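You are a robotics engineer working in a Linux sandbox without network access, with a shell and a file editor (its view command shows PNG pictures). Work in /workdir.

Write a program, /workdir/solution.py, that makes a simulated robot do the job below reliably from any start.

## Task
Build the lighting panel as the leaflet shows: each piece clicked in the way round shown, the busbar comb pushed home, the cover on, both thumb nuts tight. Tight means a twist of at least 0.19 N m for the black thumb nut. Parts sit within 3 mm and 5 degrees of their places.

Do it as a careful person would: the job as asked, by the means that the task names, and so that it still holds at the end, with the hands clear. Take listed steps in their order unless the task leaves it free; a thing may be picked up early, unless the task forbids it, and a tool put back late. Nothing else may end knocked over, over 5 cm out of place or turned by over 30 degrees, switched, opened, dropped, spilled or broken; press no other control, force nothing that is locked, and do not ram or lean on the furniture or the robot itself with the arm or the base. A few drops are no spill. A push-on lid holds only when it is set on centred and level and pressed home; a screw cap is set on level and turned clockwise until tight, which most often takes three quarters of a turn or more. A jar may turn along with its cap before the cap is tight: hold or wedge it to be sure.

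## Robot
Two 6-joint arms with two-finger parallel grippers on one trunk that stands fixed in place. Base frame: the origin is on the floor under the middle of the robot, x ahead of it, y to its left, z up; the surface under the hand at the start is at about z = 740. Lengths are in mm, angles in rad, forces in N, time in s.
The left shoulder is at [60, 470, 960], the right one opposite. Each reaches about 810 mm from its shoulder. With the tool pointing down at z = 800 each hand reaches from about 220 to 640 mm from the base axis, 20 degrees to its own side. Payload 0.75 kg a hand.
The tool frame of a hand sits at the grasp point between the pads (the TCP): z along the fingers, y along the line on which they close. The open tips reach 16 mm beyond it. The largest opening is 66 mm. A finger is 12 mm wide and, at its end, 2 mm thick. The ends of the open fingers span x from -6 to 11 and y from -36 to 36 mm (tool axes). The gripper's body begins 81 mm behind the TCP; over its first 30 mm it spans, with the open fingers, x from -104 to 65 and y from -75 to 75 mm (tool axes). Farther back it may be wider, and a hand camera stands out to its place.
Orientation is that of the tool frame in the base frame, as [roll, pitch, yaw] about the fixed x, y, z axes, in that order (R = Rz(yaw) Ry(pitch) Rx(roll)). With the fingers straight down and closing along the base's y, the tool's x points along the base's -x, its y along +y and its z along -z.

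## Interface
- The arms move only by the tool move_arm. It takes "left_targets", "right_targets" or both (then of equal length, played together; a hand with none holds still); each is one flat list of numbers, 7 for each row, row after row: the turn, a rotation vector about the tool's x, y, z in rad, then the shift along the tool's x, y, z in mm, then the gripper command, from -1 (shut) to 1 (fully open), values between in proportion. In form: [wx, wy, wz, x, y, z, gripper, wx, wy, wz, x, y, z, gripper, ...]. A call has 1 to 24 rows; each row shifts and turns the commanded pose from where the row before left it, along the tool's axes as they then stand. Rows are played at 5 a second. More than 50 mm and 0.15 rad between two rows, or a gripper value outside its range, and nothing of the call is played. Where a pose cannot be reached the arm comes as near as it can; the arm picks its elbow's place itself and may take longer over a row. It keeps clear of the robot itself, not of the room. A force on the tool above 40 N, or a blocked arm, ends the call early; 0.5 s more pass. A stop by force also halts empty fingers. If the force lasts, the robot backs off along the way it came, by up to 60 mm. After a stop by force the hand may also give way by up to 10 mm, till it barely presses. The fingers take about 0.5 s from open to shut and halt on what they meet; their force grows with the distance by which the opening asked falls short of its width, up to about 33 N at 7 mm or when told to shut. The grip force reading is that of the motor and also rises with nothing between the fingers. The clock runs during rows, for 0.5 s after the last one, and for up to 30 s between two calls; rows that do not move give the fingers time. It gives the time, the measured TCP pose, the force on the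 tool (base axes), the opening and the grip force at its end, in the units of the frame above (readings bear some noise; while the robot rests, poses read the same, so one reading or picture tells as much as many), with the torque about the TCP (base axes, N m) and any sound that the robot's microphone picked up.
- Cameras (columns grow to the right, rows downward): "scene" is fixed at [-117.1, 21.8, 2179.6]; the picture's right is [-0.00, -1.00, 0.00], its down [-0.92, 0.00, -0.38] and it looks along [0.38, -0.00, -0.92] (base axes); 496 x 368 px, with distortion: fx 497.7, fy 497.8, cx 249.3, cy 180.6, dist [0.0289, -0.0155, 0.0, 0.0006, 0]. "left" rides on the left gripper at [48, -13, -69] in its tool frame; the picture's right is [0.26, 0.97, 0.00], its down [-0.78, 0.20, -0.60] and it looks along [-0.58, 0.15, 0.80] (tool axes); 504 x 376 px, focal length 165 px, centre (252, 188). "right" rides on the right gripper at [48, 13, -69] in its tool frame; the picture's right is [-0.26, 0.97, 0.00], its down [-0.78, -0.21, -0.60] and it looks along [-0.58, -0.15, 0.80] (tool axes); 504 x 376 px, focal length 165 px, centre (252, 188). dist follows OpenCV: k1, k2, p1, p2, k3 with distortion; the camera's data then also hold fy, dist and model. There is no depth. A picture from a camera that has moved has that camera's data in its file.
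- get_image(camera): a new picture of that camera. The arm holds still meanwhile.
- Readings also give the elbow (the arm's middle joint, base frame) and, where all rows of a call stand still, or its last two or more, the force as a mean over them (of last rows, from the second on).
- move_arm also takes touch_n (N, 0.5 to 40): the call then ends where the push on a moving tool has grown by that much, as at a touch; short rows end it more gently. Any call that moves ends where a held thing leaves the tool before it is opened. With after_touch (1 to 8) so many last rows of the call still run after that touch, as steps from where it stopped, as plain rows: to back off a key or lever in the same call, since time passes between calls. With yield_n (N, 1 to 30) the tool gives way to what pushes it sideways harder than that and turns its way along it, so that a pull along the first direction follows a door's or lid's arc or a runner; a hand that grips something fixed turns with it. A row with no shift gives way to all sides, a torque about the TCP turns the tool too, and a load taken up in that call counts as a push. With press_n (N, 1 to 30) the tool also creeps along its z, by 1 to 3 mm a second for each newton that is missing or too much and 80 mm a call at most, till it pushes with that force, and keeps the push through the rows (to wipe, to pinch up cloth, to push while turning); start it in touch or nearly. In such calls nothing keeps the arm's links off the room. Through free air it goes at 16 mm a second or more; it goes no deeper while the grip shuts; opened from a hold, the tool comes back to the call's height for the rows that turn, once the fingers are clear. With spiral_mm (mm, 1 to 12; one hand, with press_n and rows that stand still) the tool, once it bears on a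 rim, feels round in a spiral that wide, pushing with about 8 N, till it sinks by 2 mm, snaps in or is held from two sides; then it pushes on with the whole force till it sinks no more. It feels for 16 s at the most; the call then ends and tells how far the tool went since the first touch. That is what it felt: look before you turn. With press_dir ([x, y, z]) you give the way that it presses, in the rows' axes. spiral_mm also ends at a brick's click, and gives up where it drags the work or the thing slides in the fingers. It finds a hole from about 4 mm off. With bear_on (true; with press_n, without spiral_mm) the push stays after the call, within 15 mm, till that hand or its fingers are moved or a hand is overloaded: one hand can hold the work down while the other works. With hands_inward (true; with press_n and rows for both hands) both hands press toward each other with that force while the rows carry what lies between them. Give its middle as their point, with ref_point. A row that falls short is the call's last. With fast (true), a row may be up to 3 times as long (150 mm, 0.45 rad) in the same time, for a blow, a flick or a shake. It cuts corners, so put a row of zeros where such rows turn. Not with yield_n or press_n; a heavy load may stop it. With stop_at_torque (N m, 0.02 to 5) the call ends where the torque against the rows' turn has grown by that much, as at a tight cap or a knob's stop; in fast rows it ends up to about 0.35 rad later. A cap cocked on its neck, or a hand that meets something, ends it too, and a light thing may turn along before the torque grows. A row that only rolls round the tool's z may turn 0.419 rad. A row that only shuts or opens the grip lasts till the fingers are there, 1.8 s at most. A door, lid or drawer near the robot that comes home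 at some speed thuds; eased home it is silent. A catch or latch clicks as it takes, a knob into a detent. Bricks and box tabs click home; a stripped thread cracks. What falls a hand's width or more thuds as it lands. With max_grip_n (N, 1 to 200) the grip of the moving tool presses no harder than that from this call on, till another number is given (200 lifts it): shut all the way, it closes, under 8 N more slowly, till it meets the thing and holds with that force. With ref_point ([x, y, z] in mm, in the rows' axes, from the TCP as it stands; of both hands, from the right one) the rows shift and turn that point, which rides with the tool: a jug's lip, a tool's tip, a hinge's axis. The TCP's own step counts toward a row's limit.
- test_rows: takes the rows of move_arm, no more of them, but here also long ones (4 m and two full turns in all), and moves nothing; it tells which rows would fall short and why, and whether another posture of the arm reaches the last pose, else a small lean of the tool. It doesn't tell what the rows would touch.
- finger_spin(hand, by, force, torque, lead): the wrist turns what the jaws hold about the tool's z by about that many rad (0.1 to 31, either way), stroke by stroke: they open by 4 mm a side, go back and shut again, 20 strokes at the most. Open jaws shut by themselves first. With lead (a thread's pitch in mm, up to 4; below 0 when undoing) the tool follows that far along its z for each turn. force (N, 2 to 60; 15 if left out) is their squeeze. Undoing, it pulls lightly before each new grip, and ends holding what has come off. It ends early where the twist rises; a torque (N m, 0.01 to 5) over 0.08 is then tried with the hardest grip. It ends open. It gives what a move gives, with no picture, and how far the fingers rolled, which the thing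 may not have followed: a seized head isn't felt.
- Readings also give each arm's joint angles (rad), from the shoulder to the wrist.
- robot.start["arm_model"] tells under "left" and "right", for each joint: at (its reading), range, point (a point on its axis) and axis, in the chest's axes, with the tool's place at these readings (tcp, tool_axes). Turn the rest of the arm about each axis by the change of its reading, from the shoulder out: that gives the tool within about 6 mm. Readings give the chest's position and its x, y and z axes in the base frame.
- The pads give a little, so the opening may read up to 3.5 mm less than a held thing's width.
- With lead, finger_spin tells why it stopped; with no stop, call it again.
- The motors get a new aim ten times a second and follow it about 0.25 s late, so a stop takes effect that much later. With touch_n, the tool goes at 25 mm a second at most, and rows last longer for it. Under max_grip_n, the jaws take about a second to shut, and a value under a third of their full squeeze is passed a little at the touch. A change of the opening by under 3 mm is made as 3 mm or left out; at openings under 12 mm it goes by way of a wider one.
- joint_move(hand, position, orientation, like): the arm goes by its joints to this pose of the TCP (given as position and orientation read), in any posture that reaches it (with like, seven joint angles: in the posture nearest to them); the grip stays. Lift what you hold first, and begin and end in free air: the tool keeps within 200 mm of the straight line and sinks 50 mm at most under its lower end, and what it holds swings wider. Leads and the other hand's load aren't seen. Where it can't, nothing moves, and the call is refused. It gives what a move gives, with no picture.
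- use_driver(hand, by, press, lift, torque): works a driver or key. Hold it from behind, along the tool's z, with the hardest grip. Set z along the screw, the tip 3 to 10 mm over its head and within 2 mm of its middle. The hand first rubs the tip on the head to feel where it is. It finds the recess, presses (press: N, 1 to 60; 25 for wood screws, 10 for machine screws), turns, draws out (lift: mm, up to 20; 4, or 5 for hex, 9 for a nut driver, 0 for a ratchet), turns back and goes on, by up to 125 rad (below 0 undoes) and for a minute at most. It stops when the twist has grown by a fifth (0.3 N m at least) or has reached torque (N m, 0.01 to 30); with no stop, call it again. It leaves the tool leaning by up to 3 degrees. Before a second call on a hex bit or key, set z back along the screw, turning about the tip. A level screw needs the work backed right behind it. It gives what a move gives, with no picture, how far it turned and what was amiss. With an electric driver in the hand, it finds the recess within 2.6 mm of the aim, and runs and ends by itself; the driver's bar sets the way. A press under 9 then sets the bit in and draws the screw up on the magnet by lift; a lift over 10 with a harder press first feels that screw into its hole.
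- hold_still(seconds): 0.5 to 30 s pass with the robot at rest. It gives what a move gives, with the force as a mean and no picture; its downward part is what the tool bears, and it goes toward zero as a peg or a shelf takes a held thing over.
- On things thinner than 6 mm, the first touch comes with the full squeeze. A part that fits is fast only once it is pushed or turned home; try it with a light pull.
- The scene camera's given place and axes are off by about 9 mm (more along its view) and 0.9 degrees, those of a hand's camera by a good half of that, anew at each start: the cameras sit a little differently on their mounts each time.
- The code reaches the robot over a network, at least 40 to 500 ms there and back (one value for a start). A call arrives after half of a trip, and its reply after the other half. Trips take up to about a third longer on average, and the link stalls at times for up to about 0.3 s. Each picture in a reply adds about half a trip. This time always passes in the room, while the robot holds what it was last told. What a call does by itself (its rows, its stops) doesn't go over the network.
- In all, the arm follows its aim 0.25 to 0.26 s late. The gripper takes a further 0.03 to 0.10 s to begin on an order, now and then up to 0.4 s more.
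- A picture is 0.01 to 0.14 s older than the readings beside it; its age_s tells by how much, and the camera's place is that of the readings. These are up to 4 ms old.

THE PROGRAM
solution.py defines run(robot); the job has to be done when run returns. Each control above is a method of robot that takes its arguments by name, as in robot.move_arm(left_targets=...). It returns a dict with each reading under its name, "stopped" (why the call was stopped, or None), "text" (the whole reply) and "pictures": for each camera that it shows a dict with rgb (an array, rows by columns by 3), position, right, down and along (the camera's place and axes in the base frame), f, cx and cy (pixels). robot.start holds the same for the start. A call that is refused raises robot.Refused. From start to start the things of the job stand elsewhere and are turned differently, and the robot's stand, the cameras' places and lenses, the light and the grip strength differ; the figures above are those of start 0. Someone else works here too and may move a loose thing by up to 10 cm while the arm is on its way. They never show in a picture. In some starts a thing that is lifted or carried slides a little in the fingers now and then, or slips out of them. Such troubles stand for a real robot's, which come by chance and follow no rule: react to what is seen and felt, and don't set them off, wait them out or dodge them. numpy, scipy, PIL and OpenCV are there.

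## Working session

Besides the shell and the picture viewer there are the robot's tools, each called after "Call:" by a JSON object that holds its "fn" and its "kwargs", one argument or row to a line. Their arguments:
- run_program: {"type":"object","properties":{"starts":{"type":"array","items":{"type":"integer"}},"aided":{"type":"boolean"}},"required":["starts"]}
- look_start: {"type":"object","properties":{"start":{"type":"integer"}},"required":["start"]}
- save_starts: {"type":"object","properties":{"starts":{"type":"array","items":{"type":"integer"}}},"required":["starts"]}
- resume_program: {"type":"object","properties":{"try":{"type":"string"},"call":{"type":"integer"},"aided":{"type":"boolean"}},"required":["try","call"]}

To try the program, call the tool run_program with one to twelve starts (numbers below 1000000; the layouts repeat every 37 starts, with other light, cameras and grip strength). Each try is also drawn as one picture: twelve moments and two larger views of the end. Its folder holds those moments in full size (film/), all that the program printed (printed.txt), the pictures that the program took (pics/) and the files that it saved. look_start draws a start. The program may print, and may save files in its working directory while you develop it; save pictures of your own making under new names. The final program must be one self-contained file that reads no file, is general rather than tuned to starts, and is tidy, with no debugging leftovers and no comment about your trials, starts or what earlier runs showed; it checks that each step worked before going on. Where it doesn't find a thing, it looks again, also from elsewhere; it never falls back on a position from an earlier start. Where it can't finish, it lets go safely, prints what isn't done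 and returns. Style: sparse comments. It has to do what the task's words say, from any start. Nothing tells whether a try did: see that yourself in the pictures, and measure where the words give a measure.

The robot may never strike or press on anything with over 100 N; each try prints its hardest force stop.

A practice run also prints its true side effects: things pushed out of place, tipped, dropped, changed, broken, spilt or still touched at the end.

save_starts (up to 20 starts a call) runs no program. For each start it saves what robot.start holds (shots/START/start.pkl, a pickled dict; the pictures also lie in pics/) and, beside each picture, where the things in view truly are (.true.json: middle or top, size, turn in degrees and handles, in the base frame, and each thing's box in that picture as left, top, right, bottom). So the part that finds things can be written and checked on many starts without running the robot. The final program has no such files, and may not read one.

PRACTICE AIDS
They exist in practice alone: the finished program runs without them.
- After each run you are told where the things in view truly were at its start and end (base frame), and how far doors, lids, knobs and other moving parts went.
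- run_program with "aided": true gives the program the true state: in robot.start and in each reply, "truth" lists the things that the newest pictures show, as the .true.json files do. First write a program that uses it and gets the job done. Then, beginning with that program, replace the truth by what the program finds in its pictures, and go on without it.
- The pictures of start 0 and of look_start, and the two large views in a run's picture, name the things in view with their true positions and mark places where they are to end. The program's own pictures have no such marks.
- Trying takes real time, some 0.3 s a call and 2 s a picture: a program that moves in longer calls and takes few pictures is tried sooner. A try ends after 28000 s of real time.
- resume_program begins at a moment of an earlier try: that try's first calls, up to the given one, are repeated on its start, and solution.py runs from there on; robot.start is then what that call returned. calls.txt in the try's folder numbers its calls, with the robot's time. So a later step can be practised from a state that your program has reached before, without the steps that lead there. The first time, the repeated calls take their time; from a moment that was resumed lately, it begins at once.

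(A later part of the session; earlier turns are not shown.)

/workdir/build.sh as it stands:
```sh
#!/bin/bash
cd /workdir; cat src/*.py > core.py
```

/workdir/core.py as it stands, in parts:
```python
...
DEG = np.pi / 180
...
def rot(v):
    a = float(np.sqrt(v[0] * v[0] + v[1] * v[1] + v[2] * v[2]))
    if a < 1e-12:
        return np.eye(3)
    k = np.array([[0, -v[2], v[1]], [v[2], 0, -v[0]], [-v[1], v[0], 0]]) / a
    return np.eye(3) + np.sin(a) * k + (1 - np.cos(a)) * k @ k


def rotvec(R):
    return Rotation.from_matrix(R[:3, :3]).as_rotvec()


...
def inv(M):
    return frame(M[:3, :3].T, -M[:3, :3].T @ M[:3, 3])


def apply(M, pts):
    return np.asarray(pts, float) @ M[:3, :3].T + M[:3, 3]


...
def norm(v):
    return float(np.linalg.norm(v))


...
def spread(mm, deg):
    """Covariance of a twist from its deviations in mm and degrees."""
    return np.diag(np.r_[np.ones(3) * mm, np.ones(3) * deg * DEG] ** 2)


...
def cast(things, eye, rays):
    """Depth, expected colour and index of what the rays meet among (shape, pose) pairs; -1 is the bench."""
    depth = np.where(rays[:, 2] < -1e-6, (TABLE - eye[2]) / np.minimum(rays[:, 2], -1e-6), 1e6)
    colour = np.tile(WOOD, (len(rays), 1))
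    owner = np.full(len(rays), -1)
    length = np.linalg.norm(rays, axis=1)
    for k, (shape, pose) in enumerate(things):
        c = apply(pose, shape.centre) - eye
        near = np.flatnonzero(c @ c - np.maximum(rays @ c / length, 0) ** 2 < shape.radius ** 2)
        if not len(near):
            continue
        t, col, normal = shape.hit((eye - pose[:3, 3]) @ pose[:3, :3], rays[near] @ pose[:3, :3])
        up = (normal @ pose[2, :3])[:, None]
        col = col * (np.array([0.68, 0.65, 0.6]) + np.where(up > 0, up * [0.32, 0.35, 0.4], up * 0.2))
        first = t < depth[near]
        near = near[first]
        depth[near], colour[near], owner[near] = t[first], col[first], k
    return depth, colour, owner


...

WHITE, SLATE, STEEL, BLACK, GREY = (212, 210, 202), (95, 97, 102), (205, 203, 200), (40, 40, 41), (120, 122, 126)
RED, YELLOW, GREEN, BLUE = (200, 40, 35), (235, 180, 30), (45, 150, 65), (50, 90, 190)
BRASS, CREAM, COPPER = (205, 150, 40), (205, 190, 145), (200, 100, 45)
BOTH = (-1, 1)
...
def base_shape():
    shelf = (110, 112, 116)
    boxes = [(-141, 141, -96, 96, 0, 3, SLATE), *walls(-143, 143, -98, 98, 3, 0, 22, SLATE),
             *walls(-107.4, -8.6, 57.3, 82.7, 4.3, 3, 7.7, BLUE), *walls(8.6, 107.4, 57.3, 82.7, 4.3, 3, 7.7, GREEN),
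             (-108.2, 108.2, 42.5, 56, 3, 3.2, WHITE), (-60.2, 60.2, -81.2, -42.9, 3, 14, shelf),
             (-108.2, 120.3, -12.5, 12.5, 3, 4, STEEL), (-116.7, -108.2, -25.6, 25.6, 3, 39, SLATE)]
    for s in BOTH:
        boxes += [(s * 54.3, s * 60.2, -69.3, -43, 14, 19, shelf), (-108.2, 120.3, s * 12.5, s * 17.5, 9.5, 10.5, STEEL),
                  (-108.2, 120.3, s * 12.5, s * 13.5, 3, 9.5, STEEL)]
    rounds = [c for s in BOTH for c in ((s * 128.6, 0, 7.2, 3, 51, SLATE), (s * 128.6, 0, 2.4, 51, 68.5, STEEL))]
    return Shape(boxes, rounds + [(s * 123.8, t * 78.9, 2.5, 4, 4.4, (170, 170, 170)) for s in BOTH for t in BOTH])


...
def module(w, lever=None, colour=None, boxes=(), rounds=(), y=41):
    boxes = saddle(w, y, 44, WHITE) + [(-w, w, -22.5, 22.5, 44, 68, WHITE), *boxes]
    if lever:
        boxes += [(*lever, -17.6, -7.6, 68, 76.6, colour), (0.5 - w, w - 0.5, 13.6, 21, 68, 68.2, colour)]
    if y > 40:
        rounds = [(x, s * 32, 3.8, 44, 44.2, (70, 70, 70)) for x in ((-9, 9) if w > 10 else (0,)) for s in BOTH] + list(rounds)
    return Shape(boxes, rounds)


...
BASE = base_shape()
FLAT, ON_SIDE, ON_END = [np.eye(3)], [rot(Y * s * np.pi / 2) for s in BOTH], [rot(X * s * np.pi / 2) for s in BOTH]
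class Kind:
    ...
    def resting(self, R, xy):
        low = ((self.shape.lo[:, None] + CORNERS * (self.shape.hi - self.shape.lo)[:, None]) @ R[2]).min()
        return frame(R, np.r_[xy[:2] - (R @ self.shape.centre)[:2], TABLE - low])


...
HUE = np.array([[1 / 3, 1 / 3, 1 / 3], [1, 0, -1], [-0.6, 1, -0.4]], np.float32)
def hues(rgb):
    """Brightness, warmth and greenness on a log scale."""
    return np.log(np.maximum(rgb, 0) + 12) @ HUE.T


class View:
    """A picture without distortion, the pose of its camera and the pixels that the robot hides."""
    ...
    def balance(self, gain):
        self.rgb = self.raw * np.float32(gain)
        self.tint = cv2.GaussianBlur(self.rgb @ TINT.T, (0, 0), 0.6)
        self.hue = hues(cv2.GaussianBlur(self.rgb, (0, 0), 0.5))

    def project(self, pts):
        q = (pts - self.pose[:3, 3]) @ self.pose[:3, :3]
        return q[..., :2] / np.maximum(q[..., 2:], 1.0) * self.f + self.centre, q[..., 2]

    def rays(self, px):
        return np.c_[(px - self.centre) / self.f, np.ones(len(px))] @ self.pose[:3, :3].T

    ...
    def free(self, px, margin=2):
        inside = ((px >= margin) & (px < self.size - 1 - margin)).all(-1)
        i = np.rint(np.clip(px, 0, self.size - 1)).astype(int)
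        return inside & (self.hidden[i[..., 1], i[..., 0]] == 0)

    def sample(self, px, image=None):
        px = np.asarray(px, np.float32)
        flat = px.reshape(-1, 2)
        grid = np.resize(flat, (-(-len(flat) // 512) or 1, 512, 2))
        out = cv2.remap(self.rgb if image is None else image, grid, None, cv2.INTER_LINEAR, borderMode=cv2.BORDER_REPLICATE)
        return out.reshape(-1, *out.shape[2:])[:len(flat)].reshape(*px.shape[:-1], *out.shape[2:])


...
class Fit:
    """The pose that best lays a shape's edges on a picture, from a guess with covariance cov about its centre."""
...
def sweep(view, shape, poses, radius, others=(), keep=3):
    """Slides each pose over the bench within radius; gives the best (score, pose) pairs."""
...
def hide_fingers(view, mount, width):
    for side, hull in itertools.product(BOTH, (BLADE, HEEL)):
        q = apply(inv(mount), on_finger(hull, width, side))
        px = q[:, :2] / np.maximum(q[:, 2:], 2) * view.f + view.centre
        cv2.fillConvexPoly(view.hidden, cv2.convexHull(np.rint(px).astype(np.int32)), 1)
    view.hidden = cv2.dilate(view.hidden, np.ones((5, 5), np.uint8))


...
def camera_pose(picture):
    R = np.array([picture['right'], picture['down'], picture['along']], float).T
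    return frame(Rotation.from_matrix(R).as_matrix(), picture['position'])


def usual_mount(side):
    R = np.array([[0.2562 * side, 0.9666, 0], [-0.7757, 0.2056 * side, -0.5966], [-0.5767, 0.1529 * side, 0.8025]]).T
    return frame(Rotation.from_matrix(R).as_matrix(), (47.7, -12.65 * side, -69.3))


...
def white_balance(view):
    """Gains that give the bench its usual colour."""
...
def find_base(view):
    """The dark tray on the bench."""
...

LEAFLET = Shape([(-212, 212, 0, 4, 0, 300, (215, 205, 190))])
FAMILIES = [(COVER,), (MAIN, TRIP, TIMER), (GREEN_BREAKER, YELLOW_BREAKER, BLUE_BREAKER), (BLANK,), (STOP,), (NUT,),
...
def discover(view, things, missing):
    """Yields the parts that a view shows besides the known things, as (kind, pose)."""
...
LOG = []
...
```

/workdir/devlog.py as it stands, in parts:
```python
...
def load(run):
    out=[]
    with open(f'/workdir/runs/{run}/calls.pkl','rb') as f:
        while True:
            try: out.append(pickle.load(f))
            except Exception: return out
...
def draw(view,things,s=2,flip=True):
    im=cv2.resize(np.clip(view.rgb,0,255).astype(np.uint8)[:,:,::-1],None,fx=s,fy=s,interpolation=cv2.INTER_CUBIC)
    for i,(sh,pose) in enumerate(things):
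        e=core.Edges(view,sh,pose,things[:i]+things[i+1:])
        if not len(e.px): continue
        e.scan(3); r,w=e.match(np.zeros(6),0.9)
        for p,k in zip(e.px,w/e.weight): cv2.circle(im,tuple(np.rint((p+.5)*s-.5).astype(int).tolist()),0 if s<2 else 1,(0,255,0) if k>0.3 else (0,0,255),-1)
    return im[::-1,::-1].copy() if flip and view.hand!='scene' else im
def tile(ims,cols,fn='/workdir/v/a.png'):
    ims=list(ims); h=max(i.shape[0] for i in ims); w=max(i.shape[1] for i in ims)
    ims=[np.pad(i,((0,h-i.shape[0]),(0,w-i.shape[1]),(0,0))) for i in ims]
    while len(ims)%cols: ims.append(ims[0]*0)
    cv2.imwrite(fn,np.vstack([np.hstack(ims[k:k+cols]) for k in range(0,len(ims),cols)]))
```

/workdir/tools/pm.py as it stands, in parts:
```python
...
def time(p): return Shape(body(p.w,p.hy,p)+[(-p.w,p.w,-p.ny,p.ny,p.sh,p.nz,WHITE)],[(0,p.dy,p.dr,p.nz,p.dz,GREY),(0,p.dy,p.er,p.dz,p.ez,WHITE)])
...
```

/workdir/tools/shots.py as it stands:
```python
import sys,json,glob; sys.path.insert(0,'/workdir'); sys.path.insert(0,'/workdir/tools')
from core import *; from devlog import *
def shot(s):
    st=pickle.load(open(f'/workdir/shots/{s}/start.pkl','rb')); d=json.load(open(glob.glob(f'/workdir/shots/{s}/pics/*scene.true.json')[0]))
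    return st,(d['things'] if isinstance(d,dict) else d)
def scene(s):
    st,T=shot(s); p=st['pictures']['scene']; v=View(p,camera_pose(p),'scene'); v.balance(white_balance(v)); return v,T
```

Call:
{"fn": "run_program", "kwargs": {
  "starts": [0,4,8,11,17,32],
  "aided": true
}}

```text
start 0: the program ran to its end; ended at 155 s after 70 calls; force stops 0; side effects: none; picture: runs/022_start0/film.png
truly, at the start (base frame, mm): busbar comb middle [332.0, 77.0, 748.0], turned 89.0 degrees; white panel cover middle [408.0, 410.0, 766.0], turned -91.0 degrees; blue neutral bar middle [574.0, 322.0, 748.0], turned -150.0 degrees; green earth bar middle [698.0, 419.0, 748.0], turned -154.0 degrees; red main switch middle [504.0, -431.0, 758.0], turned 16.0 degrees; black earth leakage trip middle [407.0, -116.0, 758.0], turned -13.0 degrees; green breaker middle [367.0, -265.0, 778.0], turned -91.0 degrees; green breaker middle [597.0, -148.0, 778.0], turned -80.0 degrees; yellow breaker middle [398.0, -327.0, 778.0], turned -68.0 degrees; blue breaker middle [334.0, -210.0, 778.0], turned -81.0 degrees; blue breaker middle [521.0, -268.0, 778.0], turned -107.0 degrees; grey time switch middle [634.0, -293.0, 758.0], turned -170.0 degrees; white blanking piece middle [320.0, -61.0, 749.0], turned -166.0 degrees; black end stop middle [636.0, -68.0, 745.0], turned -52.0 degrees; black thumb nut middle [766.0, -360.0, 748.0], turned 75.0 degrees; black thumb nut middle [555.0, -335.0, 748.0], turned 175.0 degrees
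truly, at the end (base frame, mm): busbar comb middle [332.0, 77.0, 748.0], turned 89.0 degrees; white panel cover middle [408.0, 410.0, 766.0], turned -91.0 degrees; blue neutral bar middle [574.0, 322.0, 748.0], turned -150.0 degrees; green earth bar middle [698.0, 419.0, 748.0], turned -154.0 degrees; red main switch middle [504.0, -431.0, 758.0], turned 16.0 degrees; black earth leakage trip middle [407.0, -116.0, 758.0], turned -13.0 degrees; green breaker middle [367.0, -265.0, 778.0], turned -91.0 degrees; green breaker middle [597.0, -148.0, 778.0], turned -80.0 degrees; yellow breaker middle [398.0, -327.0, 778.0], turned -68.0 degrees; blue breaker middle [334.0, -210.0, 778.0], turned -81.0 degrees; blue breaker middle [521.0, -268.0, 778.0], turned -107.0 degrees; grey time switch middle [634.0, -293.0, 758.0], turned -170.0 degrees; white blanking piece middle [320.0, -61.0, 749.0], turned -166.0 degrees; black end stop middle [636.0, -68.0, 745.0], turned -52.0 degrees; black thumb nut middle [766.0, -360.0, 748.0], turned 75.0 degrees; black thumb nut middle [555.0, -335.0, 748.0], turned 175.0 degrees
call 26

start 4: the program ran to its end; ended at 156 s after 71 calls; force stops 0; side effects: none; picture: runs/022_start4/film.png
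truly, at the start (base frame, mm): busbar comb middle [289.0, -66.0, 748.0], turned 130.0 degrees; white panel cover middle [385.0, 343.0, 766.0], turned -176.0 degrees; blue neutral bar middle [734.0, 329.0, 748.0], turned 138.0 degrees; green earth bar middle [620.0, 272.0, 748.0], turned 177.0 degrees; red main switch middle [467.0, -375.0, 758.0], turned -137.0 degrees; black earth leakage trip middle [330.0, -439.0, 758.0], turned 30.0 degrees; green breaker middle [303.0, -247.0, 778.0], turned -87.0 degrees; green breaker middle [432.0, -154.0, 778.0], turned -77.0 degrees; yellow breaker middle [325.0, -305.0, 778.0], turned -84.0 degrees; blue breaker middle [282.0, -160.0, 778.0], turned -68.0 degrees; blue breaker middle [434.0, -230.0, 778.0], turned -98.0 degrees; grey time switch middle [580.0, -116.0, 758.0], turned 157.0 degrees; white blanking piece middle [540.0, -251.0, 749.0], turned -163.0 degrees; black end stop middle [577.0, -451.0, 745.0], turned -59.0 degrees; black thumb nut middle [609.0, -214.0, 748.0], turned 26.0 degrees; black thumb nut middle [674.0, -282.0, 748.0], turned -174.0 degrees
truly, at the end (base frame, mm): busbar comb middle [289.0, -66.0, 748.0], turned 130.0 degrees; white panel cover middle [385.0, 343.0, 766.0], turned -176.0 degrees; blue neutral bar middle [734.0, 329.0, 748.0], turned 138.0 degrees; green earth bar middle [620.0, 272.0, 748.0], turned 177.0 degrees; red main switch middle [467.0, -375.0, 758.0], turned -137.0 degrees; black earth leakage trip middle [330.0, -439.0, 758.0], turned 30.0 degrees; green breaker middle [303.0, -247.0, 778.0], turned -87.0 degrees; green breaker middle [432.0, -154.0, 778.0], turned -77.0 degrees; yellow breaker middle [325.0, -305.0, 778.0], turned -84.0 degrees; blue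 breaker middle [282.0, -160.0, 778.0], turned -68.0 degrees; blue breaker middle [434.0, -230.0, 778.0], turned -98.0 degrees; grey time switch middle [580.0, -116.0, 758.0], turned 157.0 degrees; white blanking piece middle [540.0, -251.0, 749.0], turned -163.0 degrees; black end stop middle [577.0, -451.0, 745.0], turned -59.0 degrees; black thumb nut middle [609.0, -214.0, 748.0], turned 26.0 degrees; black thumb nut middle [674.0, -282.0, 748.0], turned -174.0 degrees
call 29

start 8: the program ran to its end; ended at 162 s after 69 calls; force stops 0; side effects: none; picture: runs/022_start8/film.png
truly, at the start (base frame, mm): busbar comb middle [339.0, 221.0, 748.0], turned 64.0 degrees; white panel cover middle [432.0, 444.0, 766.0], turned 92.0 degrees; blue neutral bar middle [596.0, 541.0, 748.0], turned 68.0 degrees; green earth bar middle [650.0, 384.0, 748.0], turned -121.0 degrees; red main switch middle [500.0, -371.0, 758.0], turned -66.0 degrees; black earth leakage trip middle [343.0, -98.0, 758.0], turned 106.0 degrees; green breaker middle [483.0, -181.0, 778.0], turned -71.0 degrees; green breaker middle [476.0, -127.0, 778.0], turned -78.0 degrees; yellow breaker middle [353.0, -270.0, 778.0], turned -120.0 degrees; blue breaker middle [383.0, -208.0, 778.0], turned -91.0 degrees; blue breaker middle [521.0, -244.0, 778.0], turned -106.0 degrees; grey time switch middle [627.0, -79.0, 758.0], turned -62.0 degrees; white blanking piece middle [298.0, 98.0, 749.0], turned -179.0 degrees; black end stop middle [668.0, -253.0, 745.0], turned -34.0 degrees; black thumb nut middle [623.0, -319.0, 748.0], turned -9.0 degrees; black thumb nut middle [622.0, -381.0, 748.0], turned 113.0 degrees
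truly, at the end (base frame, mm): busbar comb middle [339.0, 221.0, 748.0], turned 64.0 degrees; white panel cover middle [432.0, 444.0, 766.0], turned 92.0 degrees; blue neutral bar middle [596.0, 541.0, 748.0], turned 68.0 degrees; green earth bar middle [650.0, 384.0, 748.0], turned -121.0 degrees; red main switch middle [500.0, -371.0, 758.0], turned -66.0 degrees; black earth leakage trip middle [343.0, -98.0, 758.0], turned 106.0 degrees; green breaker middle [483.0, -181.0, 778.0], turned -71.0 degrees; green breaker middle [476.0, -127.0, 778.0], turned -78.0 degrees; yellow breaker middle [353.0, -270.0, 778.0], turned -120.0 degrees; blue breaker middle [383.0, -208.0, 778.0], turned -91.0 degrees; blue breaker middle [521.0, -244.0, 778.0], turned -106.0 degrees; grey time switch middle [627.0, -79.0, 758.0], turned -62.0 degrees; white blanking piece middle [298.0, 98.0, 749.0], turned -179.0 degrees; black end stop middle [668.0, -253.0, 745.0], turned -34.0 degrees; black thumb nut middle [623.0, -319.0, 748.0], turned -9.0 degrees; black thumb nut middle [622.0, -381.0, 748.0], turned 113.0 degrees
call 26

start 11: the program ran to its end; ended at 144 s after 64 calls; force stops 0; side effects: none; picture: runs/022_start11/film.png
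truly, at the start (base frame, mm): busbar comb middle [285.0, 262.0, 748.0], turned 80.0 degrees; white panel cover middle [433.0, 582.0, 766.0], turned 87.0 degrees; blue neutral bar middle [628.0, 658.0, 748.0], turned 82.0 degrees; green earth bar middle [659.0, 437.0, 748.0], turned 177.0 degrees; red main switch middle [350.0, -250.0, 758.0], turned -107.0 degrees; black earth leakage trip middle [248.0, 72.0, 758.0], turned -165.0 degrees; green breaker middle [424.0, -152.0, 778.0], turned -100.0 degrees; green breaker middle [423.0, 26.0, 778.0], turned -76.0 degrees; yellow breaker middle [325.0, -125.0, 778.0], turned -84.0 degrees; blue breaker middle [294.0, -63.0, 778.0], turned -79.0 degrees; blue breaker middle [556.0, -87.0, 778.0], turned -66.0 degrees; grey time switch middle [586.0, 22.0, 758.0], turned 22.0 degrees; white blanking piece middle [581.0, -187.0, 749.0], turned 172.0 degrees; black end stop middle [541.0, 147.0, 745.0], turned 0.0 degrees; black thumb nut middle [438.0, -223.0, 748.0], turned -136.0 degrees; black thumb nut middle [607.0, 109.0, 748.0], turned -157.0 degrees
truly, at the end (base frame, mm): busbar comb middle [285.0, 262.0, 748.0], turned 80.0 degrees; white panel cover middle [433.0, 582.0, 766.0], turned 87.0 degrees; blue neutral bar middle [628.0, 658.0, 748.0], turned 82.0 degrees; green earth bar middle [659.0, 437.0, 748.0], turned 177.0 degrees; red main switch middle [350.0, -250.0, 758.0], turned -107.0 degrees; black earth leakage trip middle [248.0, 72.0, 758.0], turned -165.0 degrees; green breaker middle [424.0, -152.0, 778.0], turned -100.0 degrees; green breaker middle [423.0, 26.0, 778.0], turned -76.0 degrees; yellow breaker middle [325.0, -125.0, 778.0], turned -84.0 degrees; blue breaker middle [294.0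, -63.0, 778.0], turned -79.0 degrees; blue breaker middle [556.0, -87.0, 778.0], turned -66.0 degrees; grey time switch middle [586.0, 22.0, 758.0], turned 22.0 degrees; white blanking piece middle [581.0, -187.0, 749.0], turned 172.0 degrees; black end stop middle [541.0, 147.0, 745.0], turned 0.0 degrees; black thumb nut middle [438.0, -223.0, 748.0], turned -136.0 degrees; black thumb nut middle [607.0, 109.0, 748.0], turned -157.0 degrees
call 22

start 17: the program ran to its end; ended at 153 s after 68 calls; force stops 0; side effects: none; picture: runs/022_start17/film.png
truly, at the start (base frame, mm): busbar comb middle [584.0, 82.0, 748.0], turned 97.0 degrees; white panel cover middle [380.0, 402.0, 766.0], turned -179.0 degrees; blue neutral bar middle [661.0, 557.0, 748.0], turned -108.0 degrees; green earth bar middle [561.0, 325.0, 748.0], turned -84.0 degrees; red main switch middle [546.0, -283.0, 758.0], turned -92.0 degrees; black earth leakage trip middle [282.0, -1.0, 758.0], turned 45.0 degrees; green breaker middle [343.0, -205.0, 778.0], turned -87.0 degrees; green breaker middle [424.0, -111.0, 778.0], turned -86.0 degrees; yellow breaker middle [368.0, -306.0, 778.0], turned -110.0 degrees; blue breaker middle [292.0, -94.0, 778.0], turned -82.0 degrees; blue breaker middle [445.0, -231.0, 778.0], turned -97.0 degrees; grey time switch middle [595.0, -148.0, 758.0], turned 16.0 degrees; white blanking piece middle [317.0, 111.0, 774.0], turned 179.0 degrees; black end stop middle [587.0, -34.0, 745.0], turned -145.0 degrees; black thumb nut middle [659.0, -261.0, 748.0], turned 18.0 degrees; black thumb nut middle [458.0, -65.0, 748.0], turned 29.0 degrees
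truly, at the end (base frame, mm): busbar comb middle [584.0, 82.0, 748.0], turned 97.0 degrees; white panel cover middle [380.0, 402.0, 766.0], turned -179.0 degrees; blue neutral bar middle [661.0, 557.0, 748.0], turned -108.0 degrees; green earth bar middle [561.0, 325.0, 748.0], turned -84.0 degrees; red main switch middle [546.0, -283.0, 758.0], turned -92.0 degrees; black earth leakage trip middle [282.0, -1.0, 758.0], turned 45.0 degrees; green breaker middle [343.0, -205.0, 778.0], turned -87.0 degrees; green breaker middle [424.0, -111.0, 778.0], turned -86.0 degrees; yellow breaker middle [368.0, -306.0, 778.0], turned -110.0 degrees; blue breaker middle [292.0, -94.0, 778.0], turned -82.0 degrees; blue breaker middle [445.0, -231.0, 778.0], turned -97.0 degrees; grey time switch middle [595.0, -148.0, 758.0], turned 16.0 degrees; white blanking piece middle [317.0, 111.0, 774.0], turned 179.0 degrees; black end stop middle [587.0, -34.0, 745.0], turned -145.0 degrees; black thumb nut middle [659.0, -261.0, 748.0], turned 18.0 degrees; black thumb nut middle [458.0, -65.0, 748.0], turned 29.0 degrees
call 26

start 32: the program ran to its end; ended at 114 s after 60 calls; force stops 0; side effects: none; picture: runs/022_start32/film.png
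truly, at the start (base frame, mm): busbar comb middle [232.0, 136.0, 748.0], turned 99.0 degrees; white panel cover middle [325.0, 431.0, 766.0], turned -91.0 degrees; blue neutral bar middle [466.0, 405.0, 748.0], turned 77.0 degrees; green earth bar middle [617.0, 361.0, 748.0], turned 158.0 degrees; red main switch middle [282.0, -415.0, 758.0], turned 160.0 degrees; black earth leakage trip middle [228.0, -102.0, 758.0], turned 137.0 degrees; green breaker middle [296.0, -266.0, 778.0], turned -95.0 degrees; green breaker middle [364.0, -136.0, 778.0], turned -90.0 degrees; yellow breaker middle [290.0, -329.0, 778.0], turned -89.0 degrees; blue breaker middle [264.0, -190.0, 778.0], turned -92.0 degrees; blue breaker middle [479.0, -225.0, 778.0], turned -109.0 degrees; grey time switch middle [544.0, -60.0, 758.0], turned 3.0 degrees; white blanking piece middle [374.0, -197.0, 749.0], turned -5.0 degrees; black end stop middle [590.0, -245.0, 745.0], turned -50.0 degrees; black thumb nut middle [521.0, -153.0, 748.0], turned -58.0 degrees; black thumb nut middle [432.0, -294.0, 748.0], turned -35.0 degrees
truly, at the end (base frame, mm): busbar comb middle [232.0, 136.0, 748.0], turned 99.0 degrees; white panel cover middle [325.0, 431.0, 766.0], turned -91.0 degrees; blue neutral bar middle [466.0, 405.0, 748.0], turned 77.0 degrees; green earth bar middle [617.0, 361.0, 748.0], turned 158.0 degrees; red main switch middle [282.0, -415.0, 758.0], turned 160.0 degrees; black earth leakage trip middle [228.0, -102.0, 758.0], turned 137.0 degrees; green breaker middle [296.0, -266.0, 778.0], turned -95.0 degrees; green breaker middle [364.0, -136.0, 778.0], turned -90.0 degrees; yellow breaker middle [290.0, -329.0, 778.0], turned -89.0 degrees; blue breaker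 middle [264.0, -190.0, 778.0], turned -92.0 degrees; blue breaker middle [479.0, -225.0, 778.0], turned -109.0 degrees; grey time switch middle [544.0, -60.0, 758.0], turned 3.0 degrees; white blanking piece middle [374.0, -197.0, 749.0], turned -5.0 degrees; black end stop middle [590.0, -245.0, 745.0], turned -50.0 degrees; black thumb nut middle [521.0, -153.0, 748.0], turned -58.0 degrees; black thumb nut middle [432.0, -294.0, 748.0], turned -35.0 degrees
call 17
```

```bash
cd /workdir && cat > tools/views.py <<'EOF'
from shots import *
def views(s,run='022'):
    B,L,T,out=pickle.load(open(f'/workdir/runs/{run}_start{s}/views.pkl','rb')); V=[]
    for hand,pose,f,c,rgb,hid,gain in out:
        v=View(dict(rgb=rgb,f=f,cx=c[0]+.5,cy=c[1]+.5),pose,hand); v.hidden=hid; v.balance(gain); V.append(v)
    return B,L,T,V
STARTS=(0,4,8,11,17,32)
EOF
cat > tools/gt.py <<'EOF'
from views import *
import collections
stats=collections.defaultdict(list); GT={}
for s in STARTS:
    B,L,T,V=views(s); th=[]
    for t in T:
        if t['name'] not in KINDS: continue
        k=KINDS[t['name']]; c=np.array(t['centre'])
        def q(v):
            px,d=v.project(c); return d+1e4*(d<50)+1e4*(not v.free(px[None],25)[0])+150*norm((c-v.pose[:3,3])[:2])/max(d,1)
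        v=min(V[1:],key=q)
        rests=FLAT if t['tilt']==0 else k.rests[1:]
        g=sweep(v,k.shape,[k.resting(rot(Z*a*DEG)@R,c) for R in rests for a in ([t['yaw']] if t['tilt']==0 else t['yaw']+np.arange(4)*90)],20,keep=4)
        F=max((Fit(v,k.shape,p,spread((4,4,1),(.3,.3,4))) for _,p in g),key=lambda f:f.support)
        th.append((k,F.pose,F.share))
    print(s,len(th),' '.join('%.2f'%x[2] for x in th))
    GT[s]=[(k.name,p) for k,p,_ in th]
    things=[(BASE,B),(LEAFLET,L)]+[(k.shape,p) for k,p,_ in th]
    for v in V:
        px=np.mgrid[0:v.size[0],0:v.size[1]].reshape(2,-1).T.astype(float)
        d,col,ow=cast(things,v.pose[:3,3],v.rays(px))
        key=(np.rint(col/8)@[1,64,4096]+ow*1e6).reshape(v.size).T.astype(np.float32)
        ok=((cv2.erode(key,np.ones((3,3)))==cv2.dilate(key,np.ones((3,3)))).T.ravel())&v.free(px)&(d<(2000 if v.hand=='scene' else 400))&(ow!=0)
        h=v.hue.transpose(1,0,2).reshape(-1,3); col=np.rint(col/8).astype(int)*8
        for c in np.unique(col[ok],axis=0):
            m=ok&(col==c).all(1)
            if m.sum()>5: stats[tuple(c.tolist()),v.hand=='scene'].append(np.median(h[m],axis=0))
pickle.dump(GT,open('/workdir/gt.pkl','wb'))
for (c,sc),l in sorted(stats.items()):
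    if len(l)>(3 if sc else 10): m=np.median(l,0); print(c,'S' if sc else 'H',len(l),hues(np.array(c)),m,np.std(l,0),(np.exp(m@np.linalg.inv(HUE.T))-12).round())
EOF
cd tools && python gt.py
```

```text
0 16 0.53 0.69 0.50 0.53 0.67 0.76 0.49 0.54 0.48 0.49 0.52 0.62 0.75 0.68 0.49 0.70
4 16 0.42 0.75 0.32 0.60 0.74 0.63 0.46 0.59 0.55 0.61 0.65 0.56 0.77 0.56 0.49 0.48
8 16 0.39 0.73 0.37 0.53 0.79 0.75 0.49 0.47 0.51 0.47 0.60 0.68 0.72 0.67 0.53 0.52
11 16 0.40 0.75 0.61 0.59 0.76 0.68 0.43 0.59 0.51 0.61 0.54 0.66 0.79 0.52 0.51 0.47
17 16 0.47 0.73 0.50 0.45 0.78 0.68 0.61 0.58 0.45 0.54 0.69 0.69 0.58 0.77 0.62 0.67
32 16 0.47 0.70 0.61 0.58 0.74 0.58 0.40 0.35 0.39 0.61 0.33 0.47 0.76 0.65 0.47 0.68
(24, 24, 24) H 75 [ 3.58  0.   -0.  ] [3.76 0.42 0.01] [0.39 0.09 0.01] [40. 32. 22.]
(32, 56, 112) H 55 [ 4.27 -1.04  0.02] [ 4.26 -0.58  0.01] [0.28 0.34 0.03] [42. 56. 84.]
(32, 96, 40) H 61 [ 4.14 -0.17  0.83] [4.05 0.17 0.5 ] [0.28 0.12 0.14] [41. 69. 33.]
(40, 40, 40) H 79 [ 3.95  0.   -0.  ] [4.28 0.13 0.  ] [0.19 0.07 0.01] [64. 61. 55.]
(40, 40, 40) S 6 [ 3.95  0.   -0.  ] [4.3  0.15 0.  ] [0.34 0.12 0.01] [67. 62. 56.]
(48, 40, 32) H 12 [ 3.94  0.31 -0.02] [3.79 0.34 0.02] [0.75 0.13 0.01] [39. 34. 25.]
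(48, 88, 192) H 65 [ 4.67 -1.22  0.02] [ 4.8  -0.77  0.02] [0.11 0.31 0.02] [ 72. 105. 169.]
(48, 88, 192) S 5 [ 4.67 -1.22  0.02] [ 4.8  -0.64 -0.01] [0.03 0.11 0.02] [ 79. 104. 159.]
(48, 152, 64) H 73 [ 4.51 -0.24  0.91] [ 4.66 -0.04  0.59] [0.16 0.09 0.16] [ 73. 145.  76.]
(48, 152, 64) S 6 [ 4.51 -0.24  0.91] [4.72 0.03 0.55] [0.19 0.12 0.2 ] [ 83. 150.  80.]
(72, 72, 72) H 51 [ 4.43  0.   -0.  ] [4.7  0.15 0.01] [0.28 0.02 0.  ] [105. 100.  89.]
(80, 80, 72) H 20 [4.49 0.09 0.04] [4.48 0.12 0.01] [0.13 0.07 0.  ] [81. 78. 71.]
(120, 120, 128) H 25 [ 4.9  -0.06 -0.02] [4.82 0.09 0.01] [0.24 0.06 0.  ] [117. 113. 105.]
(120, 120, 128) S 6 [ 4.9  -0.06 -0.02] [4.95 0.11 0.01] [0.03 0.01 0.  ] [135. 131. 120.]
(136, 24, 24) H 18 [ 4.05  1.41 -0.85] [ 4.21  1.   -0.29] [0.36 0.23 0.08] [106.  47.  31.]
(136, 96, 24) H 24 [4.42 1.41 0.25] [4.42 0.68 0.03] [0.33 0.37 0.06] [100.  76.  45.]
(136, 120, 88) H 19 [4.83 0.39 0.04] [4.32 0.57 0.03] [0.25 0.09 0.01] [85. 68. 43.]
(144, 136, 120) H 91 [4.98 0.17 0.01] [4.88 0.29 0.01] [0.12 0.03 0.  ] [139. 124. 101.]
(144, 136, 120) S 6 [4.98 0.17 0.01] [4.85 0.29 0.01] [0.17 0.04 0.  ] [135. 120.  97.]
(160, 120, 16) H 13 [4.45 1.82 0.46] [4.45 1.41 0.26] [0.18 0.47 0.13] [138. 100.  25.]
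(176, 168, 152) H 88 [5.18 0.14 0.01] [5.13 0.24 0.01] [0.26 0.05 0.  ] [176. 162. 136.]
(176, 168, 152) S 6 [5.18 0.14 0.01] [5.14 0.22 0.01] [0.02 0.   0.  ] [177. 163. 139.]
(200, 40, 32) H 23 [ 4.36  1.57 -0.78] [ 4.64  1.15 -0.51] [0.17 0.22 0.12] [197.  67.  54.]
(200, 96, 48) H 19 [ 4.71  1.26 -0.17] [ 4.7   1.07 -0.09] [0.27 0.14 0.03] [175. 100.  52.]
(200, 168, 120) H 119 [5.14 0.47 0.03] [5.09 0.46 0.02] [0.11 0.08 0.  ] [188. 157. 114.]
(200, 168, 120) S 6 [5.14 0.47 0.03] [5.04 0.34 0.01] [0.15 0.06 0.  ] [168. 147. 116.]
(208, 152, 40) H 36 [4.81 1.44 0.28] [4.8  0.91 0.15] [0.2  0.32 0.08] [164. 131.  59.]
(208, 192, 144) H 25 [5.25 0.34 0.06] [5.29 0.39 0.04] [0.1  0.03 0.01] [222. 196. 146.]
(208, 192, 144) S 6 [5.25 0.34 0.06] [5.32 0.37 0.04] [0.04 0.01 0.01] [227. 202. 154.]
(208, 208, 200) H 108 [5.38 0.04 0.01] [5.43 0.16 0.02] [0.1  0.02 0.  ] [232. 220. 196.]
(208, 208, 200) S 6 [5.38 0.04 0.01] [5.46 0.14 0.02] [0.03 0.02 0.01] [238. 228. 205.]
(232, 176, 32) H 22 [4.84 1.71 0.42] [4.97 1.42 0.31] [0.15 0.3  0.08] [239. 182.  49.]
```

```bash
cd /workdir && python - <<'EOF'
p='/workdir/src/30_parts.py'; s=open(p).read()
s=s.replace('''WHITE, SLATE, STEEL, BLACK, GREY = (212, 210, 202), (95, 97, 102), (205, 203, 200), (40, 40, 41), (120, 122, 126)
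RED, YELLOW, GREEN, BLUE = (200, 40, 35), (235, 180, 30), (45, 150, 65), (50, 90, 190)
BRASS, CREAM, COPPER = (205, 150, 40), (205, 190, 145), (200, 100, 45)''','''WHITE, SLATE, STEEL, BLACK, GREY = (232, 220, 196), (100, 98, 95), (220, 210, 192), (62, 59, 53), (122, 118, 109)
RED, YELLOW, GREEN, BLUE = (197, 60, 48), (239, 182, 45), (68, 146, 72), (66, 100, 172)
BRASS, CREAM, COPPER = (185, 140, 50), (222, 196, 146), (185, 100, 48)''')
s=s.replace("shelf = (110, 112, 116)","shelf = (116, 113, 108)").replace("(70, 70, 70)","(85, 80, 72)")
open(p,'w').write(s)
p='/workdir/src/20_shape.py'; s=open(p).read()
s=s.replace("np.array([0.68, 0.65, 0.6]) + np.where(up > 0, up * [0.32, 0.35, 0.4], up * 0.2)","np.array([0.6, 0.565, 0.52]) + np.where(up > 0, up * [0.4, 0.435, 0.48], up * 0.2)")
open(p,'w').write(s)
p='/workdir/src/65_find.py'; s=open(p).read()
s=s.replace("(215, 205, 190)","(222, 209, 181)")
open(p,'w').write(s)
EOF
./build.sh; cd tools && python gt.py | head -6
cat > det2.py <<'EOF'
from views import *
import core
GT=pickle.load(open('/workdir/gt.pkl','rb'))
ims=[]
for a in sys.argv[1:]:
    s,i=map(int,a.split(':')); B,L,T,V=views(s); v=V[i]; t0=time.time()
    th=[(BASE,B),(LEAFLET,L)]; core.LOG.clear()
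    F=list(discover(v,th,lambda k:True))
    print(s,i,'%.1fs'%(time.time()-t0),len(F),len(core.LOG))
    im=draw(v,th+[(k.shape,p) for k,p in F],2,False)
    im[cv2.resize(v.hidden,None,fx=2,fy=2)>0]//=2
    for k,p in F: cv2.putText(im,k.name.split()[-1][:5],tuple((v.project(apply(p,k.shape.centre))[0]*2+[-15,-22]).astype(int).tolist()),0,0.45,(255,0,0),1)
    ims.append(im[:620])
tile(ims,2)
EOF
python det2.py 0:0 4:0 8:0 32:0 0:1 4:2
```

```text
0 16 0.54 0.74 0.48 0.52 0.70 0.82 0.47 0.54 0.50 0.49 0.51 0.63 0.81 0.69 0.48 0.72
4 16 0.43 0.81 0.33 0.58 0.77 0.66 0.46 0.60 0.58 0.62 0.65 0.57 0.83 0.51 0.50 0.49
8 16 0.44 0.77 0.40 0.53 0.85 0.80 0.50 0.47 0.52 0.46 0.59 0.70 0.81 0.64 0.54 0.53
11 16 0.41 0.79 0.59 0.57 0.83 0.76 0.43 0.59 0.54 0.60 0.53 0.67 0.83 0.48 0.53 0.45
17 16 0.52 0.79 0.48 0.42 0.81 0.71 0.65 0.57 0.46 0.54 0.71 0.71 0.68 0.77 0.62 0.67
32 16 0.47 0.74 0.60 0.54 0.78 0.60 0.40 0.36 0.43 0.63 0.35 0.50 0.82 0.61 0.43 0.67
0 0 4.5s 8 106
4 0 4.8s 9 101
8 0 6.9s 14 158
32 0 9.9s 23 165
0 1 4.9s 9 122
4 2 0.7s 4 24
```

View /workdir/v/a.png

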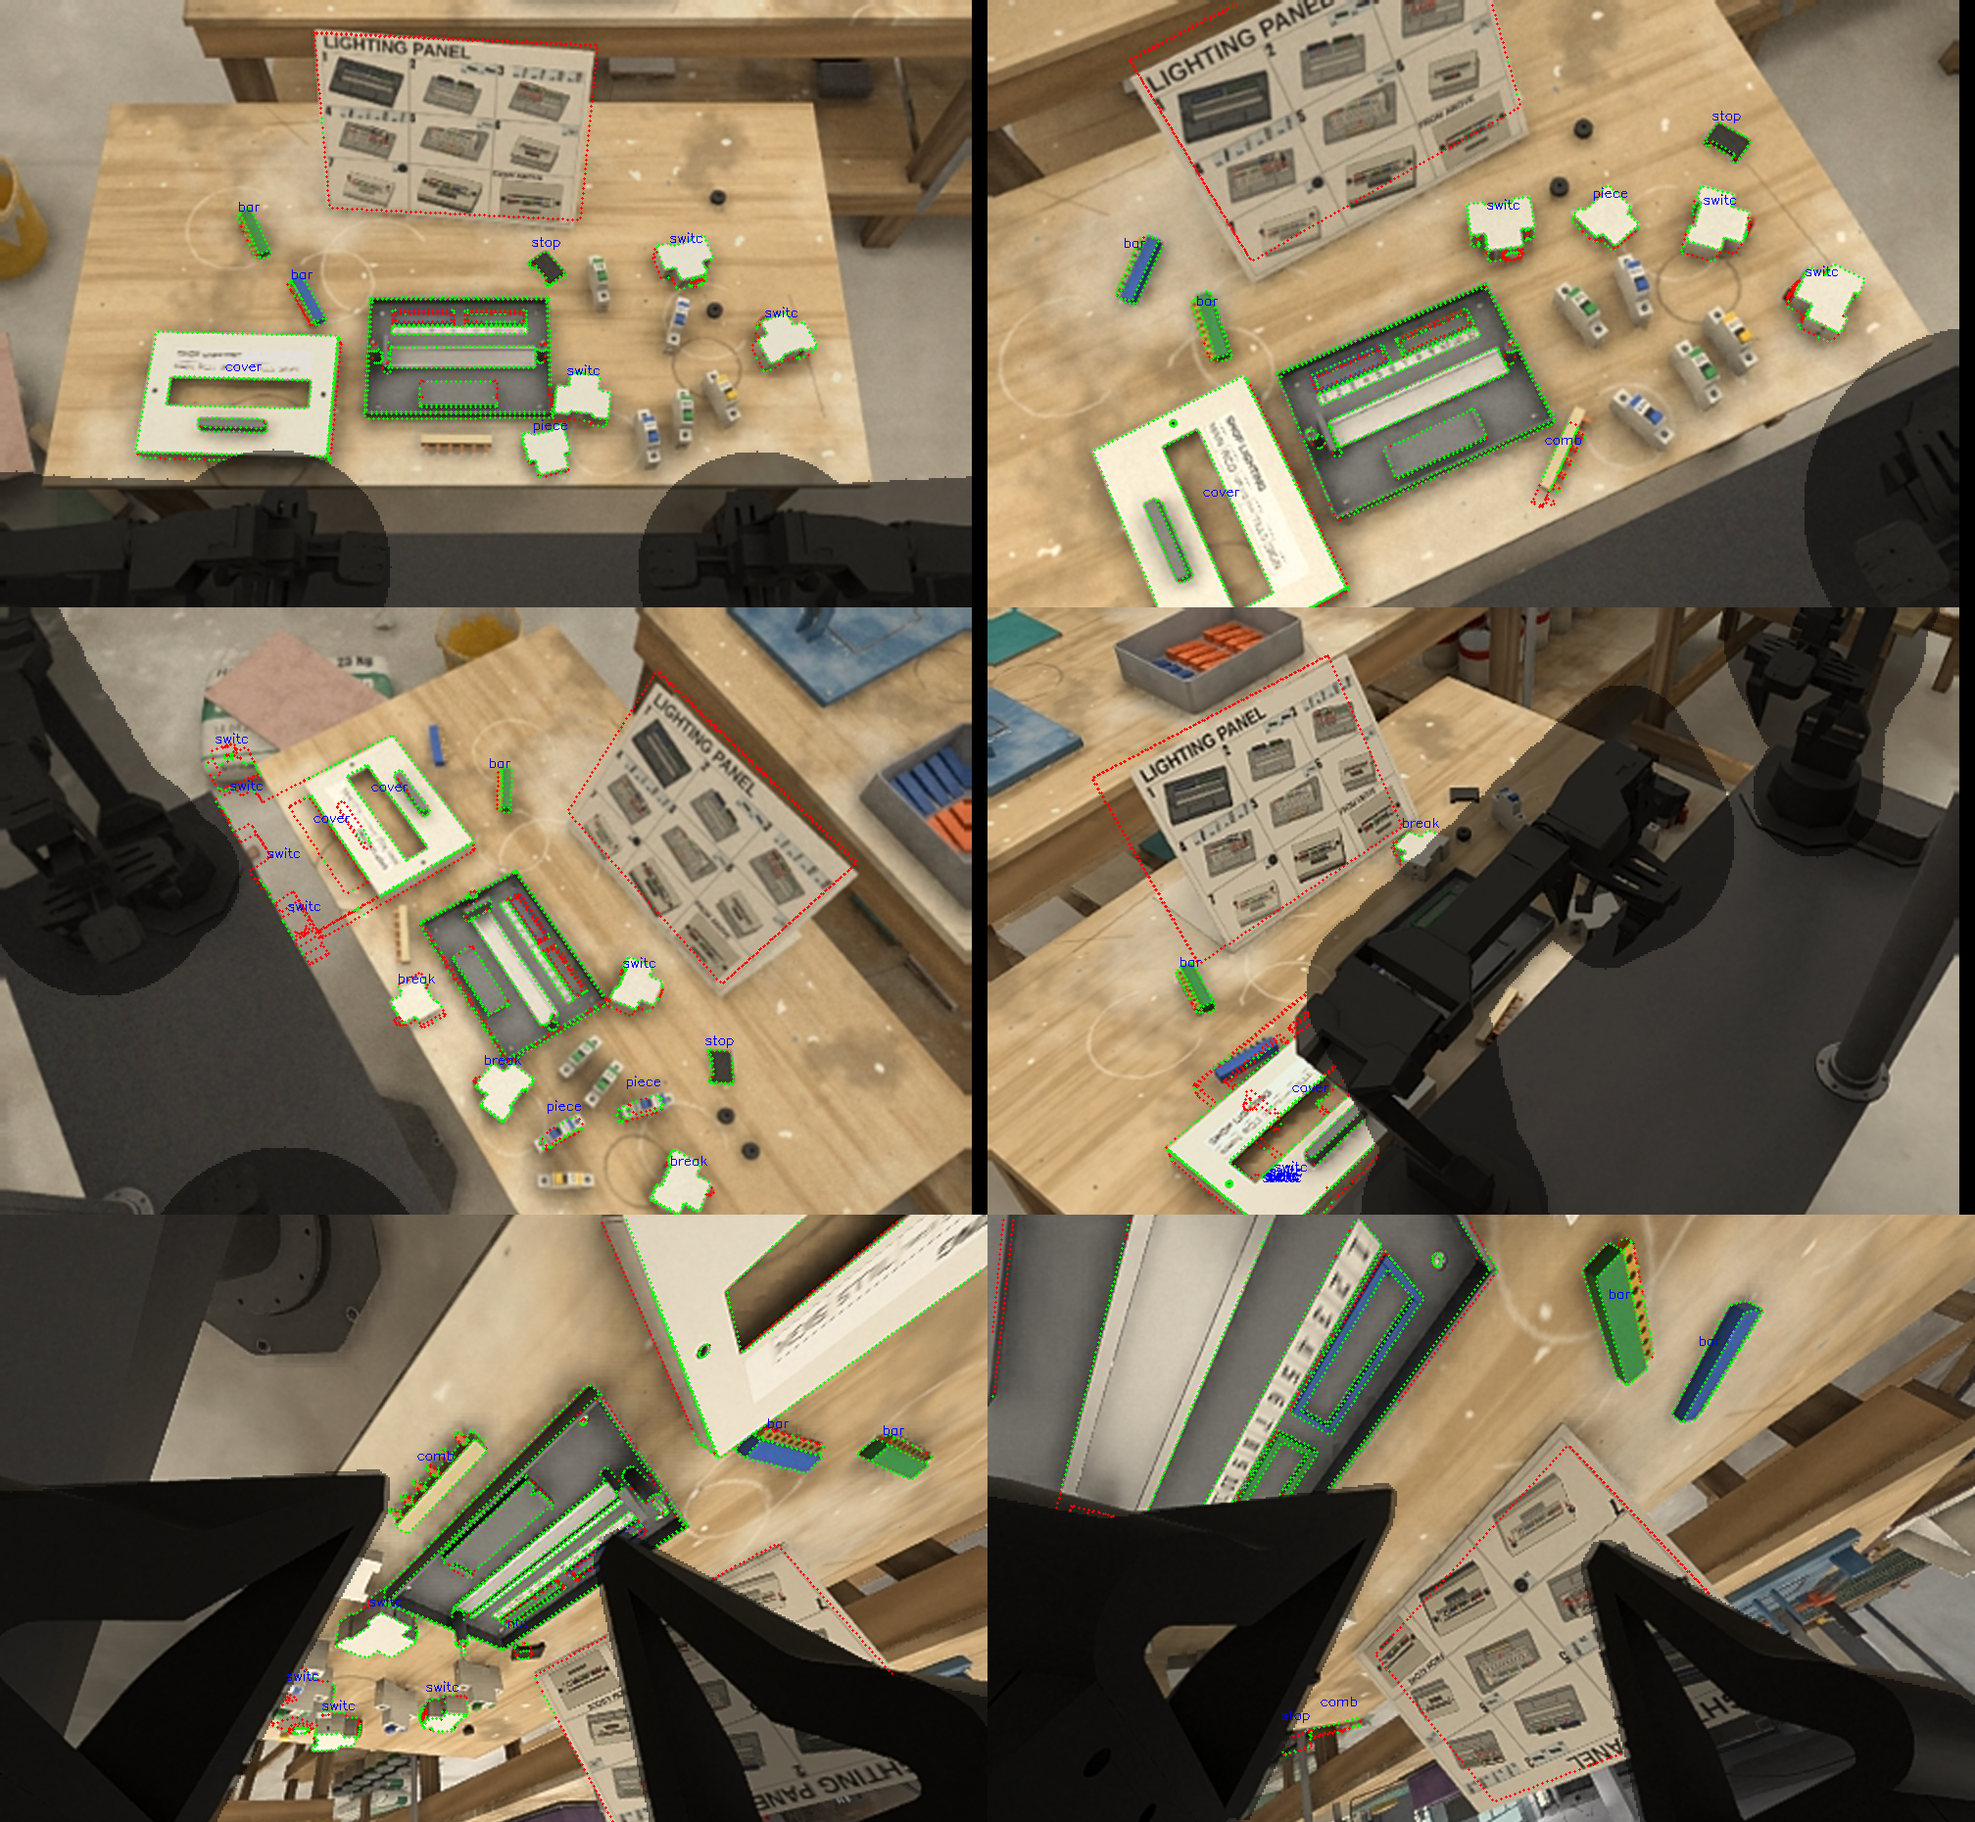

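```bash
cd /workdir/tools && cat > leaf2.py <<'EOF'
from views import *
ims=[]
for s in STARTS:
    B,L,T,V=views(s)
    g=np.moveaxis(np.mgrid[360:-60:-1.0,-280:280:1.0],0,-1); P=apply(L,np.dstack([g[...,1],0*g[...,0],g[...,0]]))
    def q(v):
        px,d=v.project(P[60:360:10,70:490:10]); return (v.free(px)*(d>0)/np.maximum(d,200)).sum()
    for v in sorted(V,key=q)[-1:]+[V[0]]*(s in(0,4)):
        im=np.clip(v.sample(v.project(P)[0]),0,255).astype(np.uint8)[:,:,::-1].copy()
        cv2.rectangle(im,(68,60),(492,360),(0,0,255),1); ims.append(im)
tile(ims,3)
EOF
python leaf2.py
cat > base2.py <<'EOF'
from shots import *
for s in range(37):
    st,T=shot(s); o=[]
    for h in ('scene','left','right'):
        p=st['pictures'][h]; v=View(p,camera_pose(p),h); g=white_balance(v)
        if h!='scene': hide_fingers(v,usual_mount(1 if h=='left' else -1),66)
        if g is not None: v.balance(g)
        f=find_base(v); o.append('%s %.2f %4.0f %s %.0f'%(h[0],f.share,f.support,f.pose[:2,3].round(),rotvec(f.pose)[2]/DEG) if f else h+' -')
    print(s,' | '.join(o))
EOF
python base2.py
```

```text
0 s 0.39  264 [465.  66.] -90 | l 0.64  522 [469.  60.] -86 | r 0.56  268 [495.  72.] -94
1 s 0.40  251 [426. 118.] -90 | l 0.63  668 [406. 119.] -89 | r 0.56  463 [440. 135.] -90
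2 s 0.37  234 [402. 125.] -89 | l 0.65  667 [436. 113.] -91 | r 0.54  565 [413. 131.] -86
3 s 0.40  247 [421. 131.] -90 | l 0.61  491 [429. 117.] -88 | r 0.42  352 [449.  93.] -93
4 s 0.22  187 [433.  60.] -90 | l 0.48  405 [426.  94.] -90 | r 0.25  239 [423. -10.] -90
5 s 0.48  311 [486.  77.] -90 | l 0.62  369 [433.  73.] -88 | r 0.65  402 [467.  73.] -86
6 s 0.36  241 [448. 141.] -89 | l 0.64  517 [423. 122.] -98 | r 0.71  639 [435. 139.] -91
7 s 0.33  237 [403.  38.] -90 | l 0.63  701 [421.  38.] -90 | r 0.57  428 [444.  37.] -92
8 s 0.39  243 [488.  80.] -89 | l 0.62  386 [484.  72.] -88 | r 0.65  434 [463.  77.] -89
9 s 0.38  257 [405.   9.] -89 | l 0.56  398 [431.  24.] -87 | r 0.52  555 [441.  22.] -92
10 s 0.41  269 [461.  94.] -91 | l 0.63  556 [483.  83.] -89 | r 0.47  426 [486.  75.] -94
11 s 0.48  307 [419. 222.] -90 | l 0.53  401 [427. 251.] -90 | r 0.64  470 [423. 216.] -92
12 s 0.42  261 [429. 180.] -89 | l 0.48  346 [445. 176.] -93 | r 0.44  314 [430. 164.] -90
13 s 0.22   96 [469.  64.] -90 | l 0.50  401 [483.  83.] -87 | r 0.45  197 [472.  44.] -90
14 s 0.33  230 [374. -34.] -90 | l 0.57  612 [372. -23.] -87 | r 0.44  119 [350. -49.] -85
15 s 0.24   48 [419. 122.] -90 | l 0.55  469 [414. 119.] -88 | r 0.54  470 [436. 123.] -90
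16 s 0.45  262 [428. -81.] -90 | l 0.71  527 [438. -81.] -93 | r 0.55  351 [442. -80.] -91
17 s 0.31  180 [386. 126.] -90 | l 0.37  213 [422. 143.] -93 | r 0.41  253 [427. 157.] -95
18 s 0.45  305 [455.  63.] -90 | l 0.64  482 [492.  61.] -91 | r 0.54  431 [483.  75.] -90
19 s 0.28  188 [420.  82.] -91 | l 0.65  542 [412.  90.] -90 | r 0.52  537 [446.  81.] -96
20 s 0.32  212 [447.  39.] -90 | l 0.54  511 [433.  21.] -93 | r 0.62  487 [468.  18.] -96
21 s 0.30  152 [424. 122.] -90 | l 0.59  453 [427. 110.] -92 | r 0.59  527 [427. 128.] -91
22 s 0.35  204 [ 418. -207.] -91 | l 0.41  239 [ 432. -168.] -90 | r 0.36  279 [ 426. -239.] -92
23 s 0.33  196 [443. 221.] -90 | l 0.57  664 [422. 206.] -92 | r 0.58  459 [424. 238.] -89
24 s 0.45  279 [407. 140.] -90 | l 0.61  463 [435. 121.] -90 | r 0.26  107 [435. 124.] -91
25 s 0.45  279 [422. 112.] -90 | l 0.51  368 [422. 146.] -89 | r 0.55  608 [411. 144.] -87
26 s 0.29  171 [408. 103.] -89 | l 0.51  468 [432.  66.] -90 | r 0.63  550 [414.  92.] -90
27 s 0.40  279 [411. 127.] -91 | l 0.39  294 [435. 129.] -90 | r 0.60  615 [432. 132.] -93
28 s 0.38  221 [411. 144.] -90 | l 0.62  453 [440. 179.] -91 | r 0.71  527 [421. 178.] -87
29 s 0.41  260 [484. 164.] -89 | l 0.57  340 [495. 174.] -91 | r 0.17   63 [481. 163.] -105
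30 s 0.44  291 [401.  92.] -89 | l 0.63  454 [424.  54.] -94 | r 0.56  485 [425.  81.] -88
31 s 0.36  226 [413. 174.] -90 | l 0.50  276 [417. 168.] -90 | r 0.47  371 [445. 169.] -95
32 s 0.37  251 [385.  90.] -90 | l 0.57  508 [367.  65.] -89 | r 0.68  668 [373.  88.] -91
33 s 0.31  131 [424. 115.] -89 | l 0.65  542 [416. 110.] -89 | r 0.61  500 [399. 113.] -88
34 s 0.34  158 [396.  97.] -90 | l 0.68  402 [402. 105.] -93 | r 0.64  671 [423. 128.] -89
35 s 0.38  112 [435.  96.] -90 | l 0.53  522 [414.  92.] -93 | r 0.64  713 [431. 117.] -92
36 s 0.33  232 [378. -13.] -90 | l 0.47  512 [382. -25.] -86 | r 0.61  606 [386. -19.] -92
```

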